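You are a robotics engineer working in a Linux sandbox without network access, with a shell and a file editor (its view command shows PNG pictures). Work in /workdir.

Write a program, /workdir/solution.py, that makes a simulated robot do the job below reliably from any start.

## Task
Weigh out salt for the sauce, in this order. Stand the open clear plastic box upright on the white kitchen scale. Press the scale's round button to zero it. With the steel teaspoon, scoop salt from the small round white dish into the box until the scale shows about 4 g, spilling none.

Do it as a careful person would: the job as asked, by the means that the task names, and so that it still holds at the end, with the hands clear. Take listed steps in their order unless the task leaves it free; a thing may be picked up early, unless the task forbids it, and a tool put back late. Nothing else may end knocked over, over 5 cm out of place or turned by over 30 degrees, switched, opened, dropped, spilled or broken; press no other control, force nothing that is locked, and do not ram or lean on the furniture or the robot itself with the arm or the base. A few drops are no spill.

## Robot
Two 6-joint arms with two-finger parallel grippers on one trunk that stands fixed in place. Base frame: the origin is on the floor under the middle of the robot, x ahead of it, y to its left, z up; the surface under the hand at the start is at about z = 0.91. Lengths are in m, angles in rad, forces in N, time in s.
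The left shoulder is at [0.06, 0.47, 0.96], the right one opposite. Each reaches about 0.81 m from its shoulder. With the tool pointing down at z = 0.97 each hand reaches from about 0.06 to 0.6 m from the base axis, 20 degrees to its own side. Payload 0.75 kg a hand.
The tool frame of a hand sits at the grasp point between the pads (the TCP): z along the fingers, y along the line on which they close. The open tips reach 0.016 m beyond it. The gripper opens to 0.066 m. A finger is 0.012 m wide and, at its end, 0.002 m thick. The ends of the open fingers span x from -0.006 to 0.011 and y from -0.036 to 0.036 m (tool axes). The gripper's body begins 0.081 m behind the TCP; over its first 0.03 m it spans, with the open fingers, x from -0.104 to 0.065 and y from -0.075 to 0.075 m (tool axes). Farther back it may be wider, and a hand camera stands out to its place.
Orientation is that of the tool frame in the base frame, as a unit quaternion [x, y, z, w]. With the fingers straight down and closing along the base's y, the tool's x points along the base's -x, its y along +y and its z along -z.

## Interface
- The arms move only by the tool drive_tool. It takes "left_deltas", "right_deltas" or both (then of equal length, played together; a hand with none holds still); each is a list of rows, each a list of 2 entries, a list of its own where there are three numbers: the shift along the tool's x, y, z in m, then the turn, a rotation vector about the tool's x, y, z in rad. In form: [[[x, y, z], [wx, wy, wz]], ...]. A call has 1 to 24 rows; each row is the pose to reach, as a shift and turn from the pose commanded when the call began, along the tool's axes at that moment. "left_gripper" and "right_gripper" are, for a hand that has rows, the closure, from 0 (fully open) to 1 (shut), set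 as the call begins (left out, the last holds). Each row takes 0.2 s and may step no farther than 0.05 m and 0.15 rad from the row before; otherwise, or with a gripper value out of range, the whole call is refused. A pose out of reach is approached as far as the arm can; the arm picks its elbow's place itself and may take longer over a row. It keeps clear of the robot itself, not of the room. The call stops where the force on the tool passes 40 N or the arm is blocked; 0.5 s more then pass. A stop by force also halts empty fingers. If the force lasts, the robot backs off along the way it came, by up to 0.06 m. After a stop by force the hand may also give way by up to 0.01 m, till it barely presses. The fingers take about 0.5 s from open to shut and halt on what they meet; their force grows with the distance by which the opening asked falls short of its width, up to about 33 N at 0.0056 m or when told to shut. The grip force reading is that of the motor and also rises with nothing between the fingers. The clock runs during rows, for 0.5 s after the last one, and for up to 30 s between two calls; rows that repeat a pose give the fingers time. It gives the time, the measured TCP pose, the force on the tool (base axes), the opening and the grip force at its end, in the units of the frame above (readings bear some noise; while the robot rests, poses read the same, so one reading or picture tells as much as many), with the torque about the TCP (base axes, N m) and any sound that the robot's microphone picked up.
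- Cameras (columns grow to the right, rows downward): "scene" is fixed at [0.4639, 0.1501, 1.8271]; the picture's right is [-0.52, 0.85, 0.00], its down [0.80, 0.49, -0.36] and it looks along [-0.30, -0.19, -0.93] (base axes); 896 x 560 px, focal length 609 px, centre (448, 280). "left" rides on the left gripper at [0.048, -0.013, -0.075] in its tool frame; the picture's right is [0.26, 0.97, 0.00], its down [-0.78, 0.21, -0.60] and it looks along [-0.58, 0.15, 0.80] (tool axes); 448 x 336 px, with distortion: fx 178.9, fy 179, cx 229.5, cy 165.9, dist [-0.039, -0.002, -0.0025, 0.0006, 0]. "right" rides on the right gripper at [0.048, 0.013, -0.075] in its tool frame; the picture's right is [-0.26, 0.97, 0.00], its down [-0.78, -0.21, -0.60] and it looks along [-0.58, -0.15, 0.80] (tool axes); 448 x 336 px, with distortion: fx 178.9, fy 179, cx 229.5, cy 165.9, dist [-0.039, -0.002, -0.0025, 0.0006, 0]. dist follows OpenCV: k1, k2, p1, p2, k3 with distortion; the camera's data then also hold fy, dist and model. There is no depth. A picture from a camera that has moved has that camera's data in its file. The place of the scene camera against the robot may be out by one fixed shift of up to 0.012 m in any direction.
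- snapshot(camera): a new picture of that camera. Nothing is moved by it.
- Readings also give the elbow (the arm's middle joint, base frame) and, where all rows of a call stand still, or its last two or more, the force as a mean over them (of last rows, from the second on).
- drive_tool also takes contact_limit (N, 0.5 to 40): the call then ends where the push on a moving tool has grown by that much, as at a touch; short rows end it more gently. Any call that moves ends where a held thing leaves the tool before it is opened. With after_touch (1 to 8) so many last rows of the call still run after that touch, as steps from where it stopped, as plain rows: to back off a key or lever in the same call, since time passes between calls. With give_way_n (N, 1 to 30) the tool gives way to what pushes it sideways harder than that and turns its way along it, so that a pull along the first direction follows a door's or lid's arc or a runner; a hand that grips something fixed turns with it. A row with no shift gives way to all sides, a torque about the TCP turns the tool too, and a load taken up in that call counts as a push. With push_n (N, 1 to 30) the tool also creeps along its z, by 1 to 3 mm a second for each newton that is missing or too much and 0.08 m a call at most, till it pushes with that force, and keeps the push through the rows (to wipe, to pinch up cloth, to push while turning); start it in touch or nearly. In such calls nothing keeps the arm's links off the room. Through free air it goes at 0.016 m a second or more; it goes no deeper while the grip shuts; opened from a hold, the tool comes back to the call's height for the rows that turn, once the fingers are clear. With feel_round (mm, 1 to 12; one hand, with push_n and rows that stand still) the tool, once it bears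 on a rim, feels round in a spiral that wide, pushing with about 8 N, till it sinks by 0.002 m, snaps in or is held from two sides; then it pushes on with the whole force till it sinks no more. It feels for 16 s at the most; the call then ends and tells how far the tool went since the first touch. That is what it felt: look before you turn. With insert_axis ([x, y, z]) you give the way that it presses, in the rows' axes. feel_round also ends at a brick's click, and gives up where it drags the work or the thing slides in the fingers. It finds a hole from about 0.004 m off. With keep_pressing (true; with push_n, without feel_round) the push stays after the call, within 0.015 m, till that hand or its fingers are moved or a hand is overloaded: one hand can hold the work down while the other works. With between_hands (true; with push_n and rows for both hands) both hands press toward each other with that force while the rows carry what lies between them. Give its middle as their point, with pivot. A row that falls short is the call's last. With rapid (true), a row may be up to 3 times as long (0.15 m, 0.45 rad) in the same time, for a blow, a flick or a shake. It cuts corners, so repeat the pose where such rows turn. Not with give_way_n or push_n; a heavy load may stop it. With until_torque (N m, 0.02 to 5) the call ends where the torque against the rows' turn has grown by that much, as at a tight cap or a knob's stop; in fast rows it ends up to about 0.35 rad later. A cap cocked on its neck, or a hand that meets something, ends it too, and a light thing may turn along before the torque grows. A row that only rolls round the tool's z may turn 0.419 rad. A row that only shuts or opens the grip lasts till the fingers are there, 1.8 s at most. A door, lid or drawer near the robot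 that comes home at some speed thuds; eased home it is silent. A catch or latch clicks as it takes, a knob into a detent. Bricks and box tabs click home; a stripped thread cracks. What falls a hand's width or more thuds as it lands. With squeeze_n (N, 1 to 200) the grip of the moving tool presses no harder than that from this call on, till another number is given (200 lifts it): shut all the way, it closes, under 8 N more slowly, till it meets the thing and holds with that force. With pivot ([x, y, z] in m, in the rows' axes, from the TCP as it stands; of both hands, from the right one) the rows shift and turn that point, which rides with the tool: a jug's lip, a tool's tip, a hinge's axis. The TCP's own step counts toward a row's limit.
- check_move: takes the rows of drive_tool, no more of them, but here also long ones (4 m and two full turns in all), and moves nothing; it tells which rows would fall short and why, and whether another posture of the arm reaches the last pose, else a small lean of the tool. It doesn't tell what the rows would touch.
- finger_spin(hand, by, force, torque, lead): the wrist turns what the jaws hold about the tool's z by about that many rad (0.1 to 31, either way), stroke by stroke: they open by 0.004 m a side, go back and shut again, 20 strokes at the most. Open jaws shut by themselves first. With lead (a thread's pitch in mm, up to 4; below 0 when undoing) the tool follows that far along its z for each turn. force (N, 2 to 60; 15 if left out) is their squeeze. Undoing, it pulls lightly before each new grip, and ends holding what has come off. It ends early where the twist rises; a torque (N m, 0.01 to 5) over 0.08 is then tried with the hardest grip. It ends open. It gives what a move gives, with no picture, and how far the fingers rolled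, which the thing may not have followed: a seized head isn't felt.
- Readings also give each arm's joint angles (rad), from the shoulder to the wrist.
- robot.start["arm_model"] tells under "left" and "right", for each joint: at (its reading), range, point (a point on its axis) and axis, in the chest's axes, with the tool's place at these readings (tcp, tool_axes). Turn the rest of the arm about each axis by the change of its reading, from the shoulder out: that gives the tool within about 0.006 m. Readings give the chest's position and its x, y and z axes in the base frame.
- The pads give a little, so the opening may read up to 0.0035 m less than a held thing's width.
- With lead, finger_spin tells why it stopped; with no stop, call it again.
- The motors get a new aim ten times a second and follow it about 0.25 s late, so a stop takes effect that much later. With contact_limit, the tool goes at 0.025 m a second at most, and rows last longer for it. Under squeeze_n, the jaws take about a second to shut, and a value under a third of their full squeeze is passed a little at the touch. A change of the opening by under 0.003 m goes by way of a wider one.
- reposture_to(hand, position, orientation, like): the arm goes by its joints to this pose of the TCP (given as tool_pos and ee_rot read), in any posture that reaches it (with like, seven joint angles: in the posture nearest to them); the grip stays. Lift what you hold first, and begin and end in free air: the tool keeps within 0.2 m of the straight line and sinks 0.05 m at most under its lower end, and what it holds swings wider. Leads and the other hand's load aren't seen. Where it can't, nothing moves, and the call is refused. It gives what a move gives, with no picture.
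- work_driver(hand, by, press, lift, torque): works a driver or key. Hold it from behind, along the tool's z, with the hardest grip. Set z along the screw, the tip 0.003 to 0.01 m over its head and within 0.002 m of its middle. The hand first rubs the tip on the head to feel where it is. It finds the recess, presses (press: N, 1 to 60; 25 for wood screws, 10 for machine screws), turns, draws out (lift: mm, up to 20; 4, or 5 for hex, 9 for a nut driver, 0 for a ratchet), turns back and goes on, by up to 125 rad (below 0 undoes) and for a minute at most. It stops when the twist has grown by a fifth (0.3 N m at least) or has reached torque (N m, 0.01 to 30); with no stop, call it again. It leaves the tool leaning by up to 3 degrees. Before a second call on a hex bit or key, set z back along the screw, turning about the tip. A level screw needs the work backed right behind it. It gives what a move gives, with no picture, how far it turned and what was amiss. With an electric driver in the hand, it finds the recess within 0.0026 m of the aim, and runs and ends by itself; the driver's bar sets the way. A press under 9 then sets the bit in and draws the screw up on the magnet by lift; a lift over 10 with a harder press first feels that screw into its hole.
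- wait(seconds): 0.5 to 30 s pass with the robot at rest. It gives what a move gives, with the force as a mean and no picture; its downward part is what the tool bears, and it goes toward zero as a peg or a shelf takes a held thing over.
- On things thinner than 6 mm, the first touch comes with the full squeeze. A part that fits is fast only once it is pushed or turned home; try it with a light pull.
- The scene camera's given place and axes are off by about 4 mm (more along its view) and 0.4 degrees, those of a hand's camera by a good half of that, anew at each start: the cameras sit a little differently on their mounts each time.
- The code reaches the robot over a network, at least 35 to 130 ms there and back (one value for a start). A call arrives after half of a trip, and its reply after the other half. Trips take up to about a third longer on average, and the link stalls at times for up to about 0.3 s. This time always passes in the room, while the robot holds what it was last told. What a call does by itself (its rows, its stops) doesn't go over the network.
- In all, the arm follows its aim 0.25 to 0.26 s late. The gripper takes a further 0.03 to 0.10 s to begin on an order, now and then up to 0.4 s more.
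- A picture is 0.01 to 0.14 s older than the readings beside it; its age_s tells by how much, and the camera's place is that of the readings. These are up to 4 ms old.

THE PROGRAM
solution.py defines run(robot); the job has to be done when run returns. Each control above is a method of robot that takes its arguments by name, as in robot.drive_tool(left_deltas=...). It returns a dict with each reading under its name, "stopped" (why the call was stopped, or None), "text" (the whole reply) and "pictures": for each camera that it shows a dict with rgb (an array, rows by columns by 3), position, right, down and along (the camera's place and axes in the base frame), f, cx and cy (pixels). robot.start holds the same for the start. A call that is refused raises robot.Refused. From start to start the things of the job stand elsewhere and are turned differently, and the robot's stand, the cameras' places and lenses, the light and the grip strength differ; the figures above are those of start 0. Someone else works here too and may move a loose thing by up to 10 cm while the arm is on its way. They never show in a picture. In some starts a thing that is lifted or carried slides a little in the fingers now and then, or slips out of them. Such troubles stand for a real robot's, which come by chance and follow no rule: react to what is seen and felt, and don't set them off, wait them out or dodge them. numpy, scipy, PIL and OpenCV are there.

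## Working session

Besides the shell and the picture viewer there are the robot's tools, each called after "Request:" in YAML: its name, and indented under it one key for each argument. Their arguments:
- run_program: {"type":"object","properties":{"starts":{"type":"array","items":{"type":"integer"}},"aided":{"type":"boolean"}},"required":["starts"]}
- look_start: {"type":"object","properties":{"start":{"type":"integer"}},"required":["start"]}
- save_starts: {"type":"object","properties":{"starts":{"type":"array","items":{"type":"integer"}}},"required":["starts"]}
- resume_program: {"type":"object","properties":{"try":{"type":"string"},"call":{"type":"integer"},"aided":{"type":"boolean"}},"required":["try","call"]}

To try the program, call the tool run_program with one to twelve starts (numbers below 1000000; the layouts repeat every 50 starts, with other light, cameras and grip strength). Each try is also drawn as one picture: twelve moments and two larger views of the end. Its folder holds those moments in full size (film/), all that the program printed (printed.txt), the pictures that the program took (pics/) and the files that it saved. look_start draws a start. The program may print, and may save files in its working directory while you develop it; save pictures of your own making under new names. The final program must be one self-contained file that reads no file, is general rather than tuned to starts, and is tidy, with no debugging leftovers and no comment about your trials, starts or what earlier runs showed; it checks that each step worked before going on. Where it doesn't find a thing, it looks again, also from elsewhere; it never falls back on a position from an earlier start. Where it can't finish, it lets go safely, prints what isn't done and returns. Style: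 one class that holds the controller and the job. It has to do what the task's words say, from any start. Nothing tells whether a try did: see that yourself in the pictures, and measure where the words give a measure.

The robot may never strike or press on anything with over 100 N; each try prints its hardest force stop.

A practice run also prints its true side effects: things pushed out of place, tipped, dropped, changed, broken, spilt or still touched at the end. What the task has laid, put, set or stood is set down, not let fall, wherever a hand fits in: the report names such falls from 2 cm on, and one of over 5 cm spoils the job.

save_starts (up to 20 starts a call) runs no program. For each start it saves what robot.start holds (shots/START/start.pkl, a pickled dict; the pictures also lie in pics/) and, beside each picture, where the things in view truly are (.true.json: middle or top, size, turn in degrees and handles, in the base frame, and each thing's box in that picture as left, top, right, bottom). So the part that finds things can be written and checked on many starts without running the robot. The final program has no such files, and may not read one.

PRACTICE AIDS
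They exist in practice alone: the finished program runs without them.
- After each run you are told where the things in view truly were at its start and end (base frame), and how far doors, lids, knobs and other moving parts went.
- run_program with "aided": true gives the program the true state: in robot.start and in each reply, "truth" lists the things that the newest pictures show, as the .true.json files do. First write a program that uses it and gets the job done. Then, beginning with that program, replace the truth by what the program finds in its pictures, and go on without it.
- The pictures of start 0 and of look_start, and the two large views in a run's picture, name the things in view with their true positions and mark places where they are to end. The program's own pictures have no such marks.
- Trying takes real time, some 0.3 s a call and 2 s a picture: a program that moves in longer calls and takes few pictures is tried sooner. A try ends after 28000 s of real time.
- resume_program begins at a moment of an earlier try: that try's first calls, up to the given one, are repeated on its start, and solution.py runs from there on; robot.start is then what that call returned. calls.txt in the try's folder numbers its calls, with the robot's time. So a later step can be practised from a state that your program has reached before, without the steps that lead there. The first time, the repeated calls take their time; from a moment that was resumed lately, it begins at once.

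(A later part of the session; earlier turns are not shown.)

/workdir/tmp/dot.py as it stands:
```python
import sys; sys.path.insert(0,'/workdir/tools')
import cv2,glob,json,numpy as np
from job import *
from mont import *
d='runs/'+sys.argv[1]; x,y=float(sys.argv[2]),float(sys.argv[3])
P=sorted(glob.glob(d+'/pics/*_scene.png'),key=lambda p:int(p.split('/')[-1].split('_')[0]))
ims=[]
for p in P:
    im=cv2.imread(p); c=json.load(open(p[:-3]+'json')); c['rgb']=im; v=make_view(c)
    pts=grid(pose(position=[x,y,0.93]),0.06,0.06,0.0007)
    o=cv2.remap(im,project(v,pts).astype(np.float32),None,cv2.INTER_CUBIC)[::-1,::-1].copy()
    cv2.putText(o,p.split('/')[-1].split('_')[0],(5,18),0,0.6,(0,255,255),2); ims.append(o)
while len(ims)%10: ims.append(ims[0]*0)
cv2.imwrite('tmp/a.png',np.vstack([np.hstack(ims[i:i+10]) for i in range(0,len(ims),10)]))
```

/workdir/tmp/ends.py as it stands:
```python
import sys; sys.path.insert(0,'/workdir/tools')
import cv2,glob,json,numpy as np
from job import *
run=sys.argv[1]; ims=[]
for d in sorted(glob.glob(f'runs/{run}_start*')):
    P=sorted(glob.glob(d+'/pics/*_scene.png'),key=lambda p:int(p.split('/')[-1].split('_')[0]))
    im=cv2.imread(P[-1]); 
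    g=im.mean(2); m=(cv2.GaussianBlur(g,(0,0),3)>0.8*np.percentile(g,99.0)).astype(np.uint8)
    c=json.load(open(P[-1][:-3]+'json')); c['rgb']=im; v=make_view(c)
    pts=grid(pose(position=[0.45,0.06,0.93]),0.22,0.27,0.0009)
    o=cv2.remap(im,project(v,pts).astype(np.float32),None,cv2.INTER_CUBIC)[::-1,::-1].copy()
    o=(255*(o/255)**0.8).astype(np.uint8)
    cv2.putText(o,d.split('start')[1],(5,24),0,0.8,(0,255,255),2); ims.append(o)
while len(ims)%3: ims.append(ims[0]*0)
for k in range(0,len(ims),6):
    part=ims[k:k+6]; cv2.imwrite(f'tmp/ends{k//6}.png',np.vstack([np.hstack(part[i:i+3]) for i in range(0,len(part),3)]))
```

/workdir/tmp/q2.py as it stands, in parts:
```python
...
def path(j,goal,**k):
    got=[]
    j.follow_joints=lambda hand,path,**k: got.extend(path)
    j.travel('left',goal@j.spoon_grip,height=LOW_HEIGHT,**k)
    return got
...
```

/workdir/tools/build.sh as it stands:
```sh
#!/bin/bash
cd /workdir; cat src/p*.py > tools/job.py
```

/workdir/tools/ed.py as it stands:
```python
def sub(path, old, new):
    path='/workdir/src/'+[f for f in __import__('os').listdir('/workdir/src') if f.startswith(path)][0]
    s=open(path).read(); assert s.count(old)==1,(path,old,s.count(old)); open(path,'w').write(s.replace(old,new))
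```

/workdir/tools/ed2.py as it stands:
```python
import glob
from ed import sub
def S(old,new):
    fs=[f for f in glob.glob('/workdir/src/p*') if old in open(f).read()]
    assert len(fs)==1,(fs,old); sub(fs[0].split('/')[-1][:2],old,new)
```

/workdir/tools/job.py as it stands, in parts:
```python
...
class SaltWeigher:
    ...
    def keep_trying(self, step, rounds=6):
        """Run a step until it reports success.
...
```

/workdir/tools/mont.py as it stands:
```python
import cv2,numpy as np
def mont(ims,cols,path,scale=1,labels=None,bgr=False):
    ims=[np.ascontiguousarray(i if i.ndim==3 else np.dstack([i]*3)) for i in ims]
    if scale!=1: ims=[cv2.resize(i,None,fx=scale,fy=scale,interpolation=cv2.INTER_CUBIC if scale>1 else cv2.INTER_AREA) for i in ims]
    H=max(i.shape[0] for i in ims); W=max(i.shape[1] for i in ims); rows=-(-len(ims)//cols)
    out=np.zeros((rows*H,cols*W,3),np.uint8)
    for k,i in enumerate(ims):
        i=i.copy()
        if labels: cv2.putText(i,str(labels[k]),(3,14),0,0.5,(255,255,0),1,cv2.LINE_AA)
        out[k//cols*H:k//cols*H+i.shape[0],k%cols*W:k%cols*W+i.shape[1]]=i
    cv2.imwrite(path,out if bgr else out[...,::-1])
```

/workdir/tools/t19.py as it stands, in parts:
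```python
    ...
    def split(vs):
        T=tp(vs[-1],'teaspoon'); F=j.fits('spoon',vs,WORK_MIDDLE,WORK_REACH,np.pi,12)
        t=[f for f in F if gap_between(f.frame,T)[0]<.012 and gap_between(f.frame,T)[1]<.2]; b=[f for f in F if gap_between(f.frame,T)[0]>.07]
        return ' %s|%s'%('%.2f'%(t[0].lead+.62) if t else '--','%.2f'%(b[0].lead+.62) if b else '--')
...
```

View /workdir/tmp/1041.png

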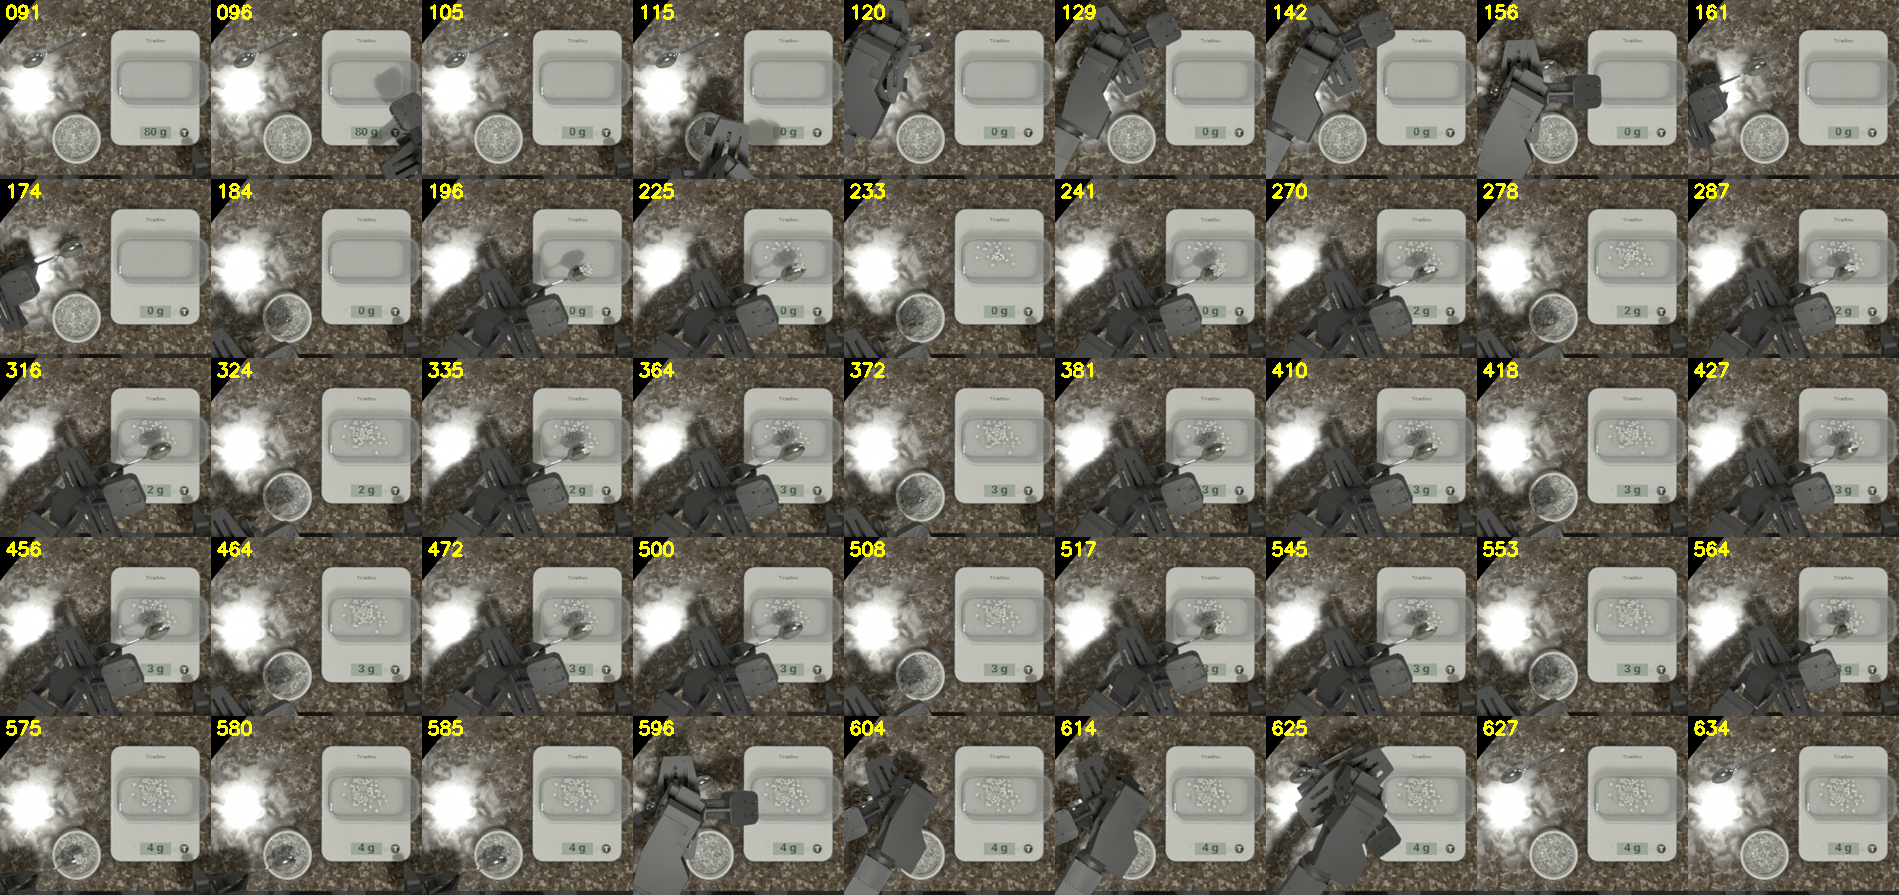

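View /workdir/tmp/1042.png

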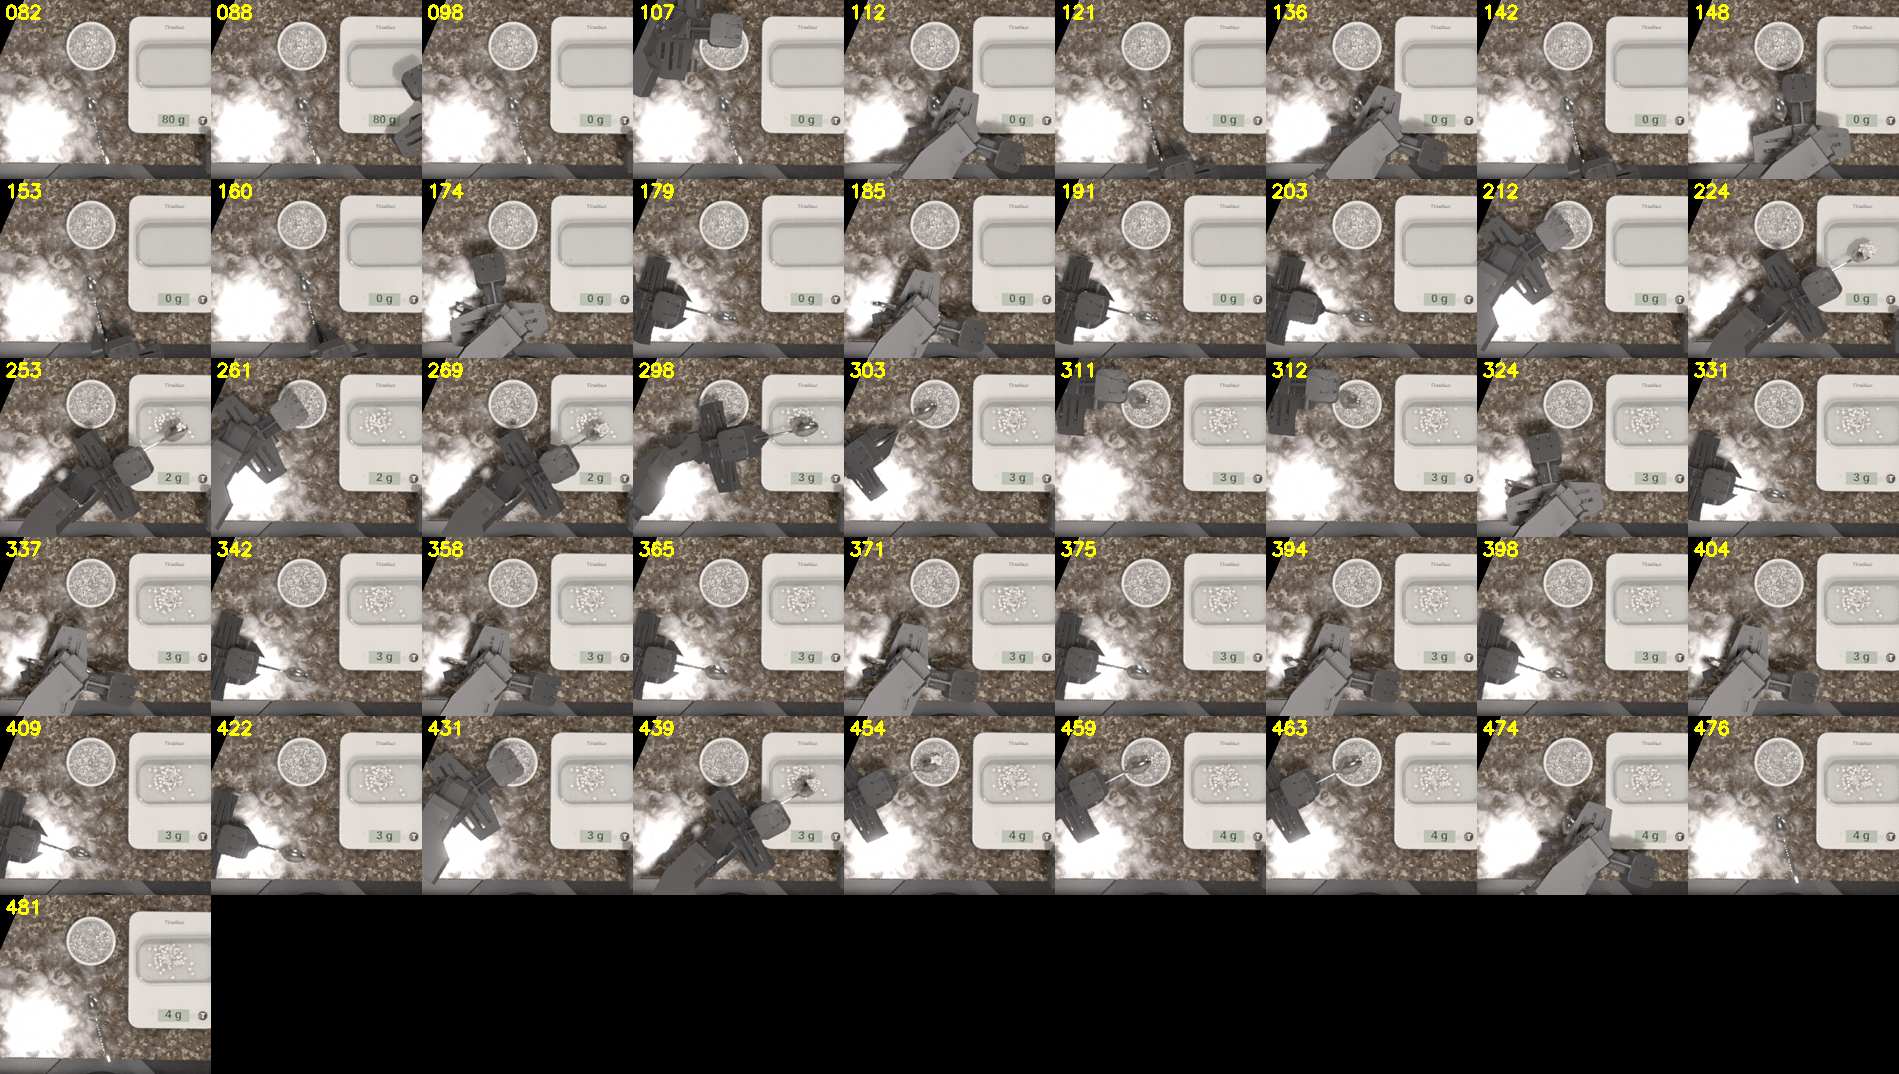

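```bash
cd /workdir; python3 - <<'E'
import sys; sys.path.insert(0,'/workdir/tools')
from ed2 import S
S("self.keep_trying(self.fetch_spoon, 8)","self.keep_trying(self.fetch_spoon, 16)")
S("self.move_box, 6)","self.move_box, 10)")
S("self.press_button, 5)","self.press_button, 6)")
S("self.add_salt, 24)","self.add_salt, 32)")
S("self.return_spoon, 8)","self.return_spoon, 16)")
S("def keep_trying(self, step, rounds=6):","def keep_trying(self, step, rounds=8):")
E
tools/build.sh; awk 'length>110' tools/job.py; diff tools/job.py solution.py; cp tools/job.py solution.py; rm -rf tmp/src_034; cp -r src tmp/src_034; md5sum solution.py
```

```text
1338c1338
<     def keep_trying(self, step, rounds=8):
---
>     def keep_trying(self, step, rounds=6):
1540c1540
<             self.keep_trying(self.fetch_spoon, 16)
---
>             self.keep_trying(self.fetch_spoon, 8)
1596,1598c1596,1598
<                       ("standing the box on the scale", self.move_box, 10),
<                       ("zeroing the scale", self.press_button, 6),
<                       ("weighing out the salt", self.add_salt, 32)])
---
>                       ("standing the box on the scale", self.move_box, 6),
>                       ("zeroing the scale", self.press_button, 5),
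>                       ("weighing out the salt", self.add_salt, 24)])
1600c1600
<             self.attempt([("laying the spoon back", self.return_spoon, 16)])
---
>             self.attempt([("laying the spoon back", self.return_spoon, 8)])
655d095a70612e7b4cbace4eae889173  solution.py
```

Request:
run_program:
  starts: [2000,2001,2002,2003,2004,2005,2006,2007,2008,2009,2010,3006]
  aided: false

```text
start 2000: the program ran to its end; ended at 638 s after 363 calls; force stops 0; side effects: none; picture: runs/034_start2000/film.png
truly, at the start (base frame, m): food box middle [0.308, -0.23, 0.94], turned 69.0 degrees; kitchen scale pan top [0.418, -0.03, 0.928], turned -90.0 degrees; kitchen scale tare button middle [0.314, -0.085, 0.929], slid to -0.0 (shut 0.0, open 0.002); teaspoon middle [0.357, 0.225, 0.917], turned 169.0 degrees; salt dish middle [0.341, 0.123, 0.933], turned 97.0 degrees; kitchen scale middle [0.4, -0.03, 0.919], turned -90.0 degrees; top sink unit drawer middle [0.475, -0.08, 0.788], slid to 0.0 (shut 0.0, open 0.475)
truly, at the end (base frame, m): food box middle [0.416, -0.03, 0.958], turned 90.0 degrees; kitchen scale pan top [0.418, -0.03, 0.928], turned -90.0 degrees; kitchen scale tare button middle [0.314, -0.085, 0.929], slid to -0.0 (shut 0.0, open 0.002); teaspoon middle [0.357, 0.224, 0.917], turned 169.0 degrees; salt dish middle [0.341, 0.123, 0.933], turned 97.0 degrees
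truly, parts that move: kitchen scale tare button slides from 0 (shut) to 2 (open) mm: -0 at the start, -0 to 0.9 on the way, -0 at the end; top sink unit drawer slides from 0 (shut) to 475 (open) mm: 0 at the start, 0 to 0 on the way, 0 at the end; tap lever turns from 0 (shut) to 40 (open) degrees: 0 at the start, 0 to 0 on the way, 0 at the end; tap spout turns from 0 (shut) to 60 (open) degrees: 0 at the start, 0 to 0 on the way, 0 at the end; second sink unit drawer slides from 0 (shut) to 475 (open) mm: 0 at the start, 0 to 0 on the way, 0 at the end
The scale shows 4 g.

start 2001: the program ran to its end; ended at 790 s after 456 calls; force stops 0; side effects: none; picture: runs/034_start2001/film.png
truly, at the start (base frame, m): food box middle [0.329, -0.247, 0.94], turned -155.0 degrees; kitchen scale pan top [0.418, -0.03, 0.928], turned -90.0 degrees; kitchen scale tare button middle [0.314, -0.085, 0.929], slid to -0.0 (shut 0.0, open 0.002); teaspoon middle [0.46, 0.264, 0.918], turned -143.0 degrees; salt dish middle [0.278, 0.141, 0.933], turned -74.0 degrees; kitchen scale middle [0.4, -0.03, 0.919], turned -90.0 degrees; top sink unit drawer middle [0.475, -0.08, 0.788], slid to 0.0 (shut 0.0, open 0.475); dish brush middle [0.648, -0.13, 0.93], turned -85.0 degrees
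truly, at the end (base frame, m): food box middle [0.419, -0.028, 0.958], turned -89.0 degrees; kitchen scale pan top [0.418, -0.03, 0.928], turned -90.0 degrees; kitchen scale tare button middle [0.314, -0.085, 0.929], slid to -0.0 (shut 0.0, open 0.002); teaspoon middle [0.477, 0.275, 0.918], turned -142.0 degrees; salt dish middle [0.278, 0.141, 0.933], turned -74.0 degrees
truly, parts that move: kitchen scale tare button slides from 0 (shut) to 2 (open) mm: -0 at the start, -0 to 1.8 on the way, -0 at the end; top sink unit drawer slides from 0 (shut) to 475 (open) mm: 0 at the start, 0 to 0 on the way, 0 at the end; tap lever turns from 0 (shut) to 40 (open) degrees: 0 at the start, 0 to 0 on the way, 0 at the end; tap spout turns from 0 (shut) to 60 (open) degrees: 0 at the start, 0 to 0 on the way, 0 at the end; second sink unit drawer slides from 0 (shut) to 475 (open) mm: 0 at the start, 0 to 0 on the way, 0 at the end
Trying again: the spoon was moved
Trying again: the spoon has shifted in the fingers
The scale shows 4 g.

start 2002: the program ran to its end; ended at 595 s after 312 calls; force stops 0; side effects: none; picture: runs/034_start2002/film.png
truly, at the start (base frame, m): food box middle [0.452, -0.254, 0.94], turned -134.0 degrees; kitchen scale pan top [0.418, -0.03, 0.928], turned -90.0 degrees; kitchen scale tare button middle [0.314, -0.085, 0.929], slid to -0.0 (shut 0.0, open 0.002); teaspoon middle [0.379, 0.26, 0.917], turned -148.0 degrees; salt dish middle [0.394, 0.129, 0.933], turned 70.0 degrees; kitchen scale middle [0.4, -0.03, 0.919], turned -90.0 degrees; top sink unit drawer middle [0.475, -0.08, 0.788], slid to 0.0 (shut 0.0, open 0.475); dish brush middle [0.648, -0.13, 0.93], turned -85.0 degrees
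truly, at the end (base frame, m): food box middle [0.417, -0.027, 0.958], turned -90.0 degrees; kitchen scale pan top [0.418, -0.03, 0.928], turned -90.0 degrees; kitchen scale tare button middle [0.314, -0.085, 0.929], slid to -0.0 (shut 0.0, open 0.002); teaspoon middle [0.378, 0.261, 0.917], turned -151.0 degrees; salt dish middle [0.394, 0.129, 0.933], turned 70.0 degrees
truly, parts that move: kitchen scale tare button slides from 0 (shut) to 2 (open) mm: -0 at the start, -0 to 0.7 on the way, -0 at the end; top sink unit drawer slides from 0 (shut) to 475 (open) mm: 0 at the start, 0 to 0 on the way, 0 at the end; tap lever turns from 0 (shut) to 40 (open) degrees: 0 at the start, 0 to 0 on the way, 0 at the end; tap spout turns from 0 (shut) to 60 (open) degrees: 0 at the start, 0 to 0 on the way, 0 at the end
Trying again: the left arm was stopped: stopped in row 7 (left hand): the held thing left the tool; the commanded pose is now the measured one
The scale shows 4 g.

start 2003: the program ran to its end; ended at 716 s after 394 calls; force stops 0; side effects: none; picture: runs/034_start2003/film.png
truly, at the start (base frame, m): food box middle [0.57, -0.244, 0.94], turned 130.0 degrees; kitchen scale pan top [0.518, -0.03, 0.928], turned -90.0 degrees; kitchen scale tare button middle [0.414, -0.085, 0.929], slid to -0.0 (shut 0.0, open 0.002); teaspoon middle [0.619, 0.24, 0.917], turned 76.0 degrees; salt dish middle [0.52, 0.12, 0.933], turned 80.0 degrees; kitchen scale middle [0.5, -0.03, 0.919], turned -90.0 degrees
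truly, at the end (base frame, m): food box middle [0.52, -0.028, 0.958], turned 91.0 degrees; kitchen scale pan top [0.518, -0.03, 0.928], turned -90.0 degrees; kitchen scale tare button middle [0.414, -0.085, 0.929], slid to -0.0 (shut 0.0, open 0.002); teaspoon middle [0.617, 0.238, 0.917], turned 78.0 degrees; salt dish middle [0.52, 0.12, 0.933], turned 80.0 degrees
truly, parts that move: kitchen scale tare button slides from 0 (shut) to 2 (open) mm: -0 at the start, -0 to 0.9 on the way, -0 at the end; top sink unit drawer slides from 0 (shut) to 475 (open) mm: 0 at the start, 0 to 0 on the way, 0 at the end; tap lever turns from 0 (shut) to 40 (open) degrees: 0 at the start, 0 to 0 on the way, 0 at the end; tap spout turns from 0 (shut) to 60 (open) degrees: 0 at the start, 0 to 0 on the way, 0 at the end
Trying again: the spoon isn't between the fingers
Trying again: the spoon has shifted in the fingers
The scale shows 4 g.

start 2004: the program ran to its end; ended at 586 s after 320 calls; force stops 0; side effects: none; picture: runs/034_start2004/film.png
truly, at the start (base frame, m): food box middle [0.332, -0.204, 0.94], turned -4.0 degrees; kitchen scale pan top [0.418, -0.03, 0.928], turned -90.0 degrees; kitchen scale tare button middle [0.314, -0.085, 0.929], slid to -0.0 (shut 0.0, open 0.002); teaspoon middle [0.292, 0.24, 0.917], turned 42.0 degrees; salt dish middle [0.415, 0.118, 0.933], turned 84.0 degrees; kitchen scale middle [0.4, -0.03, 0.919], turned -90.0 degrees; top sink unit drawer middle [0.475, -0.08, 0.788], slid to 0.0 (shut 0.0, open 0.475); dish brush middle [0.648, -0.13, 0.93], turned -85.0 degrees
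truly, at the end (base frame, m): food box middle [0.418, -0.029, 0.958], turned -90.0 degrees; kitchen scale pan top [0.418, -0.03, 0.928], turned -90.0 degrees; kitchen scale tare button middle [0.314, -0.085, 0.929], slid to -0.0 (shut 0.0, open 0.002); teaspoon middle [0.316, 0.151, 0.917], turned 19.0 degrees; salt dish middle [0.415, 0.118, 0.933], turned 84.0 degrees
truly, parts that move: kitchen scale tare button slides from 0 (shut) to 2 (open) mm: -0 at the start, -0 to 0.9 on the way, -0 at the end; top sink unit drawer slides from 0 (shut) to 475 (open) mm: 0 at the start, 0 to 0 on the way, 0 at the end; tap lever turns from 0 (shut) to 40 (open) degrees: 0 at the start, 0 to 0 on the way, 0 at the end; tap spout turns from 0 (shut) to 60 (open) degrees: 0 at the start, 0 to 0 on the way, 0 at the end
Trying again: the spoon was moved
Trying again: the spoon was moved
The scale shows 4 g.

start 2005: the program ran to its end; ended at 659 s after 380 calls; force stops 0; side effects: none; picture: runs/034_start2005/film.png
truly, at the start (base frame, m): food box middle [0.502, -0.255, 0.94], turned -63.0 degrees; kitchen scale pan top [0.418, -0.03, 0.928], turned -90.0 degrees; kitchen scale tare button middle [0.314, -0.085, 0.929], slid to -0.0 (shut 0.0, open 0.002); teaspoon middle [0.317, 0.237, 0.917], turned 17.0 degrees; salt dish middle [0.286, 0.121, 0.933], turned 172.0 degrees; kitchen scale middle [0.4, -0.03, 0.919], turned -90.0 degrees; top sink unit drawer middle [0.475, -0.08, 0.788], slid to 0.0 (shut 0.0, open 0.475)
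truly, at the end (base frame, m): food box middle [0.416, -0.03, 0.958], turned -90.0 degrees; kitchen scale pan top [0.418, -0.03, 0.928], turned -90.0 degrees; kitchen scale tare button middle [0.314, -0.085, 0.929], slid to -0.0 (shut 0.0, open 0.002); teaspoon middle [0.318, 0.236, 0.917], turned 17.0 degrees; salt dish middle [0.286, 0.121, 0.933], turned 172.0 degrees; tap spout middle [0.7, 0.575, 1.182], turned to 0.0 degrees (shut 0.0, open 60.0)
truly, parts that move: kitchen scale tare button slides from 0 (shut) to 2 (open) mm: -0 at the start, -0 to 1.5 on the way, -0 at the end; top sink unit drawer slides from 0 (shut) to 475 (open) mm: 0 at the start, 0 to 0 on the way, 0 at the end; tap spout turns from 0 (shut) to 60 (open) degrees: 0 at the start, 0 to 0 on the way, 0 at the end; tap lever turns from 0 (shut) to 40 (open) degrees: 0 at the start, 0 to 0 on the way, 0 at the end; second sink unit drawer slides from 0 (shut) to 475 (open) mm: 0 at the start, 0 to 0 on the way, 0 at the end
The scale shows 4 g.

start 2006: the program ran to its end; ended at 643 s after 359 calls; force stops 0; side effects: none; picture: runs/034_start2006/film.png
truly, at the start (base frame, m): food box middle [0.453, -0.277, 0.94], turned -31.0 degrees; kitchen scale pan top [0.418, -0.03, 0.928], turned -90.0 degrees; kitchen scale tare button middle [0.314, -0.085, 0.929], slid to -0.0 (shut 0.0, open 0.002); teaspoon middle [0.291, 0.149, 0.917], turned 110.0 degrees; salt dish middle [0.387, 0.142, 0.933], turned 88.0 degrees; kitchen scale middle [0.4, -0.03, 0.919], turned -90.0 degrees; top sink unit drawer middle [0.475, -0.08, 0.788], slid to 0.0 (shut 0.0, open 0.475); dish brush middle [0.648, -0.13, 0.93], turned -85.0 degrees
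truly, at the end (base frame, m): food box middle [0.418, -0.03, 0.958], turned -91.0 degrees; kitchen scale pan top [0.418, -0.03, 0.928], turned -90.0 degrees; kitchen scale tare button middle [0.314, -0.085, 0.929], slid to -0.0 (shut 0.0, open 0.002); teaspoon middle [0.292, 0.146, 0.917], turned 110.0 degrees; salt dish middle [0.387, 0.142, 0.933], turned 88.0 degrees
truly, parts that move: kitchen scale tare button slides from 0 (shut) to 2 (open) mm: -0 at the start, -0 to 1.9 on the way, -0 at the end; top sink unit drawer slides from 0 (shut) to 475 (open) mm: 0 at the start, 0 to 0 on the way, 0 at the end; tap lever turns from 0 (shut) to 40 (open) degrees: 0 at the start, 0 to 0 on the way, 0 at the end; tap spout turns from 0 (shut) to 60 (open) degrees: 0 at the start, 0 to 0 on the way, 0 at the end
Trying again: the left arm was stopped: stopped in row 7 (left hand): the held thing left the tool; the commanded pose is now the measured one
Trying again: the spoon isn't between the fingers
The scale shows 4 g.

start 2007: the program ran to its end; ended at 532 s after 298 calls; force stops 0; side effects: none; picture: runs/034_start2007/film.png
truly, at the start (base frame, m): food box middle [0.501, -0.15, 0.94], turned 172.0 degrees; kitchen scale pan top [0.418, 0.02, 0.928], turned -90.0 degrees; kitchen scale tare button middle [0.314, -0.035, 0.929], slid to -0.0 (shut 0.0, open 0.002); teaspoon middle [0.32, 0.275, 0.917], turned 172.0 degrees; salt dish middle [0.266, 0.173, 0.933], turned -174.0 degrees; kitchen scale middle [0.4, 0.02, 0.919], turned -90.0 degrees; top sink unit drawer middle [0.475, -0.03, 0.788], slid to 0.0 (shut 0.0, open 0.475); lid middle [0.7, 0.2, 0.919], turned -90.0 degrees
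truly, at the end (base frame, m): food box middle [0.419, 0.018, 0.958], turned 90.0 degrees; kitchen scale pan top [0.418, 0.02, 0.928], turned -90.0 degrees; kitchen scale tare button middle [0.314, -0.035, 0.929], slid to -0.0 (shut 0.0, open 0.002); teaspoon middle [0.319, 0.276, 0.917], turned 172.0 degrees; salt dish middle [0.266, 0.173, 0.933], turned -174.0 degrees
truly, parts that move: kitchen scale tare button slides from 0 (shut) to 2 (open) mm: -0 at the start, -0 to 2 on the way, -0 at the end; top sink unit drawer slides from 0 (shut) to 475 (open) mm: 0 at the start, 0 to 0 on the way, 0 at the end; tap lever turns from 0 (shut) to 40 (open) degrees: 0 at the start, 0 to 0 on the way, 0 at the end; second sink unit drawer slides from 0 (shut) to 475 (open) mm: 0 at the start, 0 to 0 on the way, 0 at the end
Trying again: the box was moved
The scale shows 4 g.

start 2008: the program ran to its end; ended at 850 s after 480 calls; force stops 0; side effects: none; picture: runs/034_start2008/film.png
truly, at the start (base frame, m): food box middle [0.484, -0.222, 0.94], turned 178.0 degrees; kitchen scale pan top [0.468, -0.03, 0.928], turned -90.0 degrees; kitchen scale tare button middle [0.364, -0.085, 0.929], slid to -0.0 (shut 0.0, open 0.002); teaspoon middle [0.55, 0.167, 0.917], turned 114.0 degrees; salt dish middle [0.366, 0.192, 0.933], turned 92.0 degrees; kitchen scale middle [0.45, -0.03, 0.919], turned -90.0 degrees
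truly, at the end (base frame, m): food box middle [0.467, -0.028, 0.958], turned -89.0 degrees; kitchen scale pan top [0.468, -0.03, 0.928], turned -90.0 degrees; kitchen scale tare button middle [0.364, -0.085, 0.929], slid to -0.0 (shut 0.0, open 0.002); teaspoon middle [0.551, 0.165, 0.917], turned 114.0 degrees; salt dish middle [0.366, 0.192, 0.933], turned 92.0 degrees
truly, parts that move: kitchen scale tare button slides from 0 (shut) to 2 (open) mm: -0 at the start, -0 to 1.5 on the way, -0 at the end; top sink unit drawer slides from 0 (shut) to 475 (open) mm: 0 at the start, 0 to 0 on the way, 0 at the end; tap lever turns from 0 (shut) to 40 (open) degrees: 0 at the start, 0 to 0 on the way, 0 at the end; second sink unit drawer slides from 0 (shut) to 475 (open) mm: 0 at the start, 0 to 0 on the way, 0 at the end
Trying again: the left arm was stopped: stopped in row 7 (left hand): the held thing left the tool; the commanded pose is now the measured one
Trying again: the spoon has shifted in the fingers
Trying again: the spoon isn't between the fingers
Trying again: the spoon isn't between the fingers
Trying again: the left arm was stopped: stopped in row 7 (left hand): the held thing left the tool; the commanded pose is now the measured one
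The scale shows 4 g.

start 2009: the program ran to its end; ended at 604 s after 310 calls; force stops 0; side effects: none; picture: runs/034_start2009/film.png
truly, at the start (base frame, m): food box middle [0.404, -0.255, 0.94], turned -29.0 degrees; kitchen scale pan top [0.418, -0.03, 0.928], turned -90.0 degrees; kitchen scale tare button middle [0.314, -0.085, 0.929], slid to -0.0 (shut 0.0, open 0.002); teaspoon middle [0.291, 0.196, 0.917], turned 93.0 degrees; salt dish middle [0.49, 0.124, 0.933], turned 165.0 degrees; kitchen scale middle [0.4, -0.03, 0.919], turned -90.0 degrees; top sink unit drawer middle [0.475, -0.08, 0.788], slid to 0.0 (shut 0.0, open 0.475); dish brush middle [0.648, -0.13, 0.93], turned -85.0 degrees
truly, at the end (base frame, m): food box middle [0.418, -0.03, 0.958], turned -90.0 degrees; kitchen scale pan top [0.418, -0.03, 0.928], turned -90.0 degrees; kitchen scale tare button middle [0.314, -0.085, 0.929], slid to -0.0 (shut 0.0, open 0.002); teaspoon middle [0.372, 0.157, 0.917], turned 90.0 degrees; salt dish middle [0.49, 0.124, 0.933], turned 166.0 degrees; tap spout middle [0.7, 0.575, 1.182], turned to 0.0 degrees (shut 0.0, open 60.0)
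truly, parts that move: kitchen scale tare button slides from 0 (shut) to 2 (open) mm: -0 at the start, -0 to 1.4 on the way, -0 at the end; top sink unit drawer slides from 0 (shut) to 475 (open) mm: 0 at the start, 0 to 0 on the way, 0 at the end; tap spout turns from 0 (shut) to 60 (open) degrees: 0 at the start, 0 to 0 on the way, 0 at the end; tap lever turns from 0 (shut) to 40 (open) degrees: 0 at the start, 0 to 0 on the way, 0 at the end
Trying again: the spoon was moved
The scale shows 4 g.

start 2010: the program ran to its end; ended at 527 s after 282 calls; force stops 0; side effects: none; picture: runs/034_start2010/film.png
truly, at the start (base frame, m): food box middle [0.346, -0.278, 0.94], turned -154.0 degrees; kitchen scale pan top [0.418, -0.03, 0.928], turned -90.0 degrees; kitchen scale tare button middle [0.314, -0.085, 0.929], slid to -0.0 (shut 0.0, open 0.002); teaspoon middle [0.419, 0.22, 0.917], turned 70.0 degrees; salt dish middle [0.272, 0.142, 0.933], turned 93.0 degrees; kitchen scale middle [0.4, -0.03, 0.919], turned -90.0 degrees; top sink unit drawer middle [0.475, -0.08, 0.788], slid to 0.0 (shut 0.0, open 0.475); dish brush middle [0.648, -0.13, 0.93], turned -85.0 degrees
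truly, at the end (base frame, m): food box middle [0.415, -0.028, 0.958], turned -90.0 degrees; kitchen scale pan top [0.418, -0.03, 0.928], turned -90.0 degrees; kitchen scale tare button middle [0.314, -0.085, 0.929], slid to -0.0 (shut 0.0, open 0.002); teaspoon middle [0.42, 0.22, 0.917], turned 70.0 degrees; salt dish middle [0.272, 0.142, 0.933], turned 93.0 degrees
truly, parts that move: kitchen scale tare button slides from 0 (shut) to 2 (open) mm: -0 at the start, -0 to 1.1 on the way, -0 at the end; top sink unit drawer slides from 0 (shut) to 475 (open) mm: 0 at the start, 0 to 0 on the way, 0 at the end; tap lever turns from 0 (shut) to 40 (open) degrees: 0 at the start, 0 to 0 on the way, 0 at the end; tap spout turns from 0 (shut) to 60 (open) degrees: 0 at the start, 0 to 0 on the way, 0 at the end; second sink unit drawer slides from 0 (shut) to 475 (open) mm: 0 at the start, 0 to 0 on the way, 0 at the end
The scale shows 4 g.

start 3006: the program ran to its end; ended at 620 s after 332 calls; force stops 0; side effects: none; picture: runs/034_start3006/film.png
truly, at the start (base frame, m): food box middle [0.453, -0.277, 0.94], turned -31.0 degrees; kitchen scale pan top [0.418, -0.03, 0.928], turned -90.0 degrees; kitchen scale tare button middle [0.314, -0.085, 0.929], slid to -0.0 (shut 0.0, open 0.002); teaspoon middle [0.291, 0.149, 0.917], turned 110.0 degrees; salt dish middle [0.387, 0.142, 0.933], turned 88.0 degrees; kitchen scale middle [0.4, -0.03, 0.919], turned -90.0 degrees; dish brush middle [0.648, -0.13, 0.93], turned -85.0 degrees
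truly, at the end (base frame, m): food box middle [0.418, -0.029, 0.958], turned -90.0 degrees; kitchen scale pan top [0.418, -0.03, 0.928], turned -90.0 degrees; kitchen scale tare button middle [0.314, -0.085, 0.929], slid to -0.0 (shut 0.0, open 0.002); teaspoon middle [0.29, 0.148, 0.917], turned 110.0 degrees; salt dish middle [0.387, 0.142, 0.933], turned 88.0 degrees
truly, parts that move: kitchen scale tare button slides from 0 (shut) to 2 (open) mm: -0 at the start, -0 to 1.9 on the way, -0 at the end; tap lever turns from 0 (shut) to 40 (open) degrees: 0 at the start, 0 to 0 on the way, 0 at the end; tap spout turns from 0 (shut) to 60 (open) degrees: 0 at the start, 0 to 0 on the way, 0 at the end; top sink unit drawer slides from 0 (shut) to 475 (open) mm: 0 at the start, 0 to 0 on the way, 0 at the end
Trying again: the spoon was moved
The scale shows 4 g.
```

```bash
cd /workdir; md5sum solution.py tools/job.py; ls -d runs/034* runs/035* 2>/dev/null | tr '\n' ' '; python3 tmp/ends.py 034
```

```text
655d095a70612e7b4cbace4eae889173  solution.py
655d095a70612e7b4cbace4eae889173  tools/job.py
runs/034_start2000 runs/034_start2001 runs/034_start2002 runs/034_start2003 runs/034_start2004 runs/034_start2005 runs/034_start2006 runs/034_start2007 runs/034_start2008 runs/034_start2009 runs/034_start2010 runs/034_start3006 
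```

View /workdir/tmp/ends0.png

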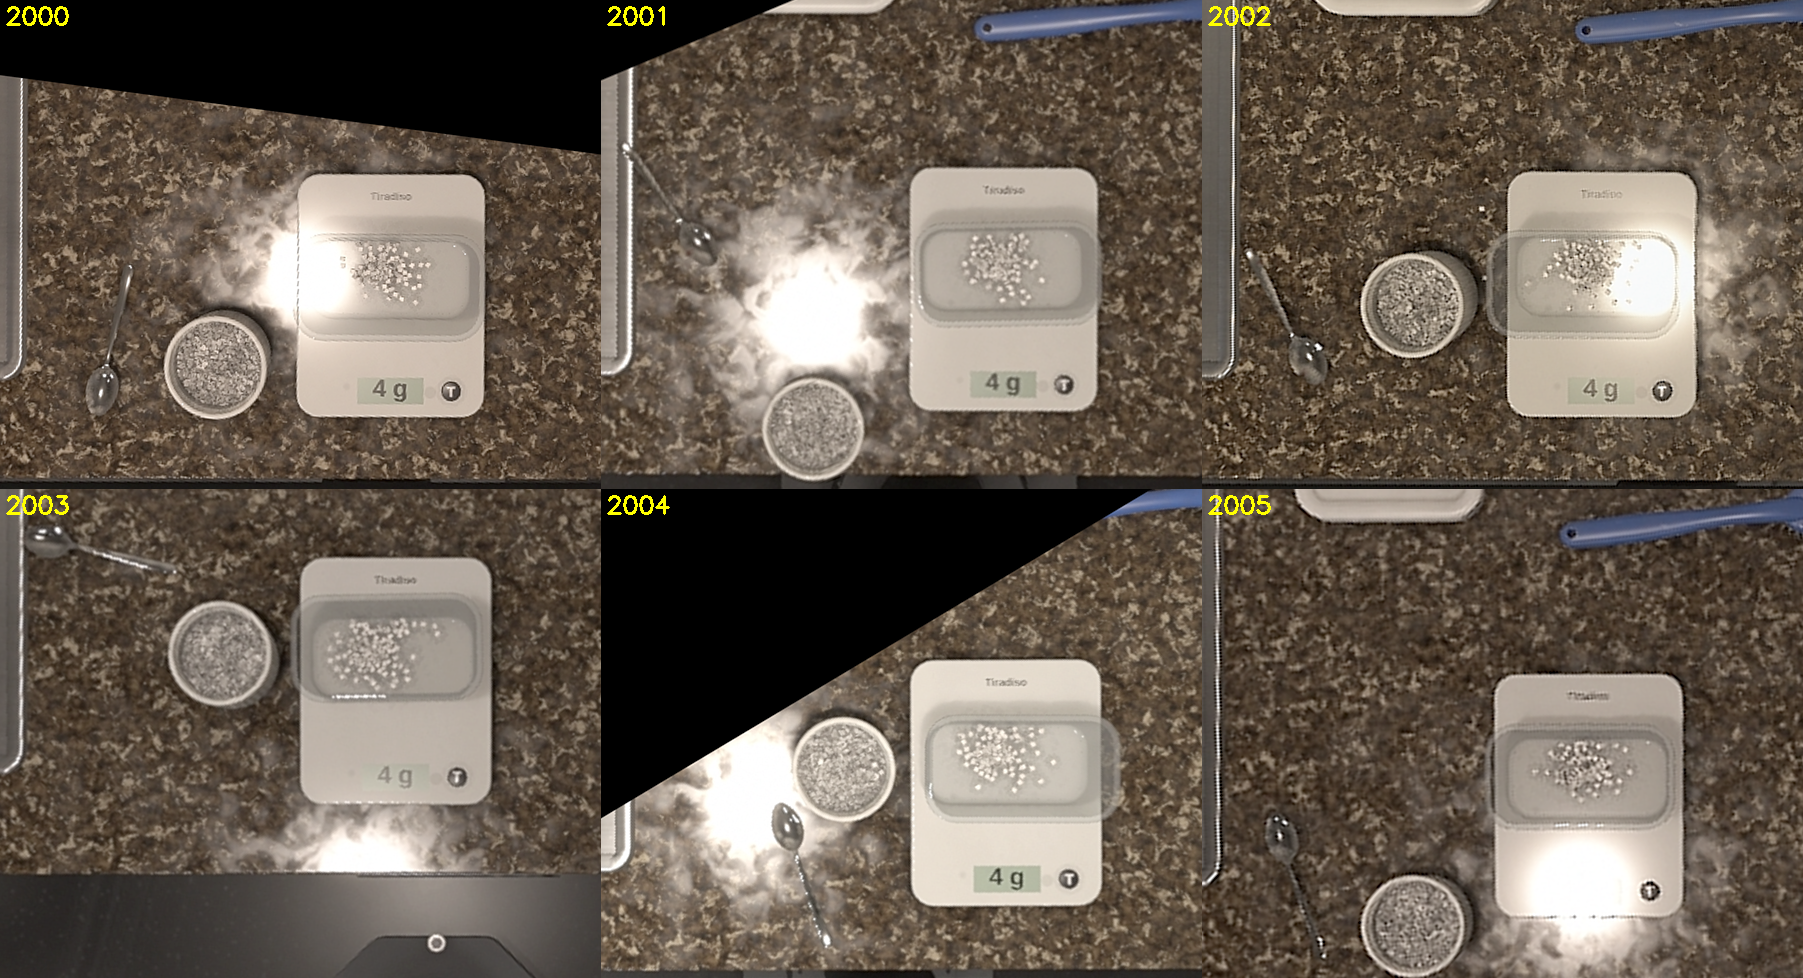

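View /workdir/tmp/ends1.png

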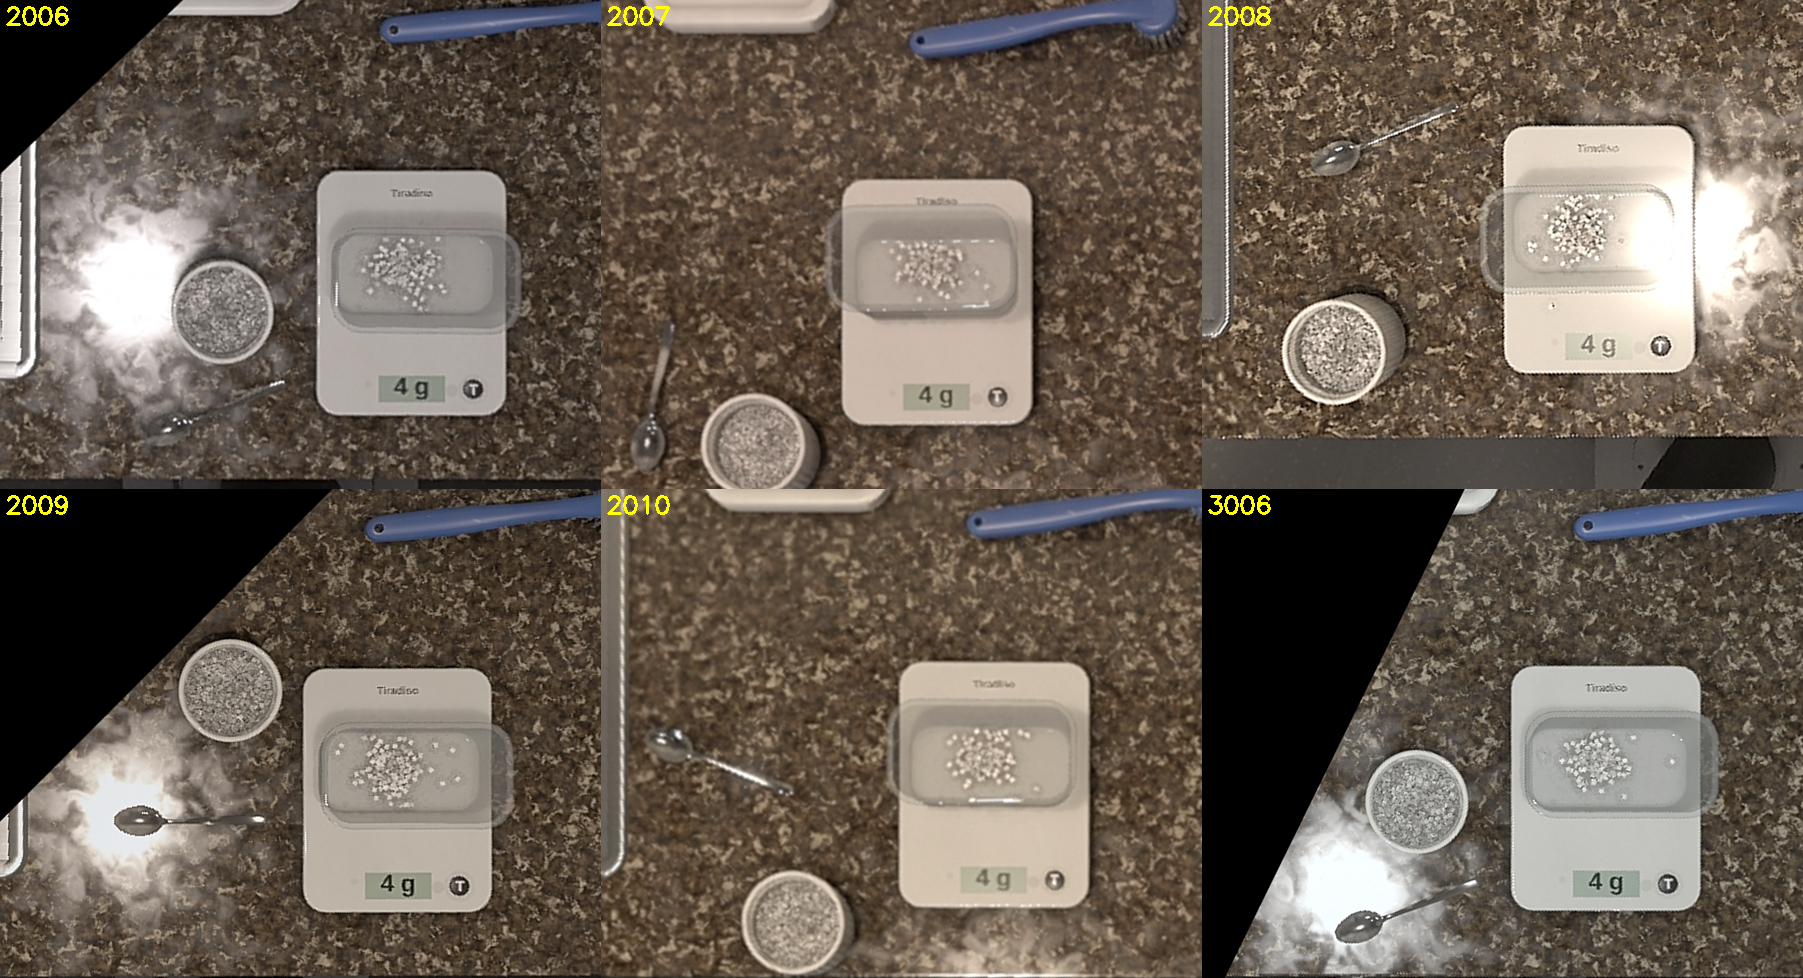

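```bash
cd /workdir; python3 tmp/dot.py 034_start2002 0.46 0.04; cp tmp/a.png tmp/b.png; python3 tmp/dot.py 034_start2008 0.40 0.01; python3 - <<'E'
import cv2,glob,numpy as np
a,b=cv2.imread('/workdir/tmp/a.png'),cv2.imread('/workdir/tmp/b.png')
P=sorted(glob.glob('/workdir/runs/034_start2005/pics/*_right.png'),key=lambda p:int(p.split('/')[-1].split('_')[0]))
r=cv2.imread(P[-1]); print(P[-1]); cv2.imwrite('/workdir/tmp/c.png',cv2.rotate(r,cv2.ROTATE_180))
cv2.imwrite('/workdir/tmp/a.png',np.vstack([b,np.full((12,b.shape[1],3),255,np.uint8),a]))
E
```

```text
/workdir/runs/034_start2005/pics/407_right.png
```

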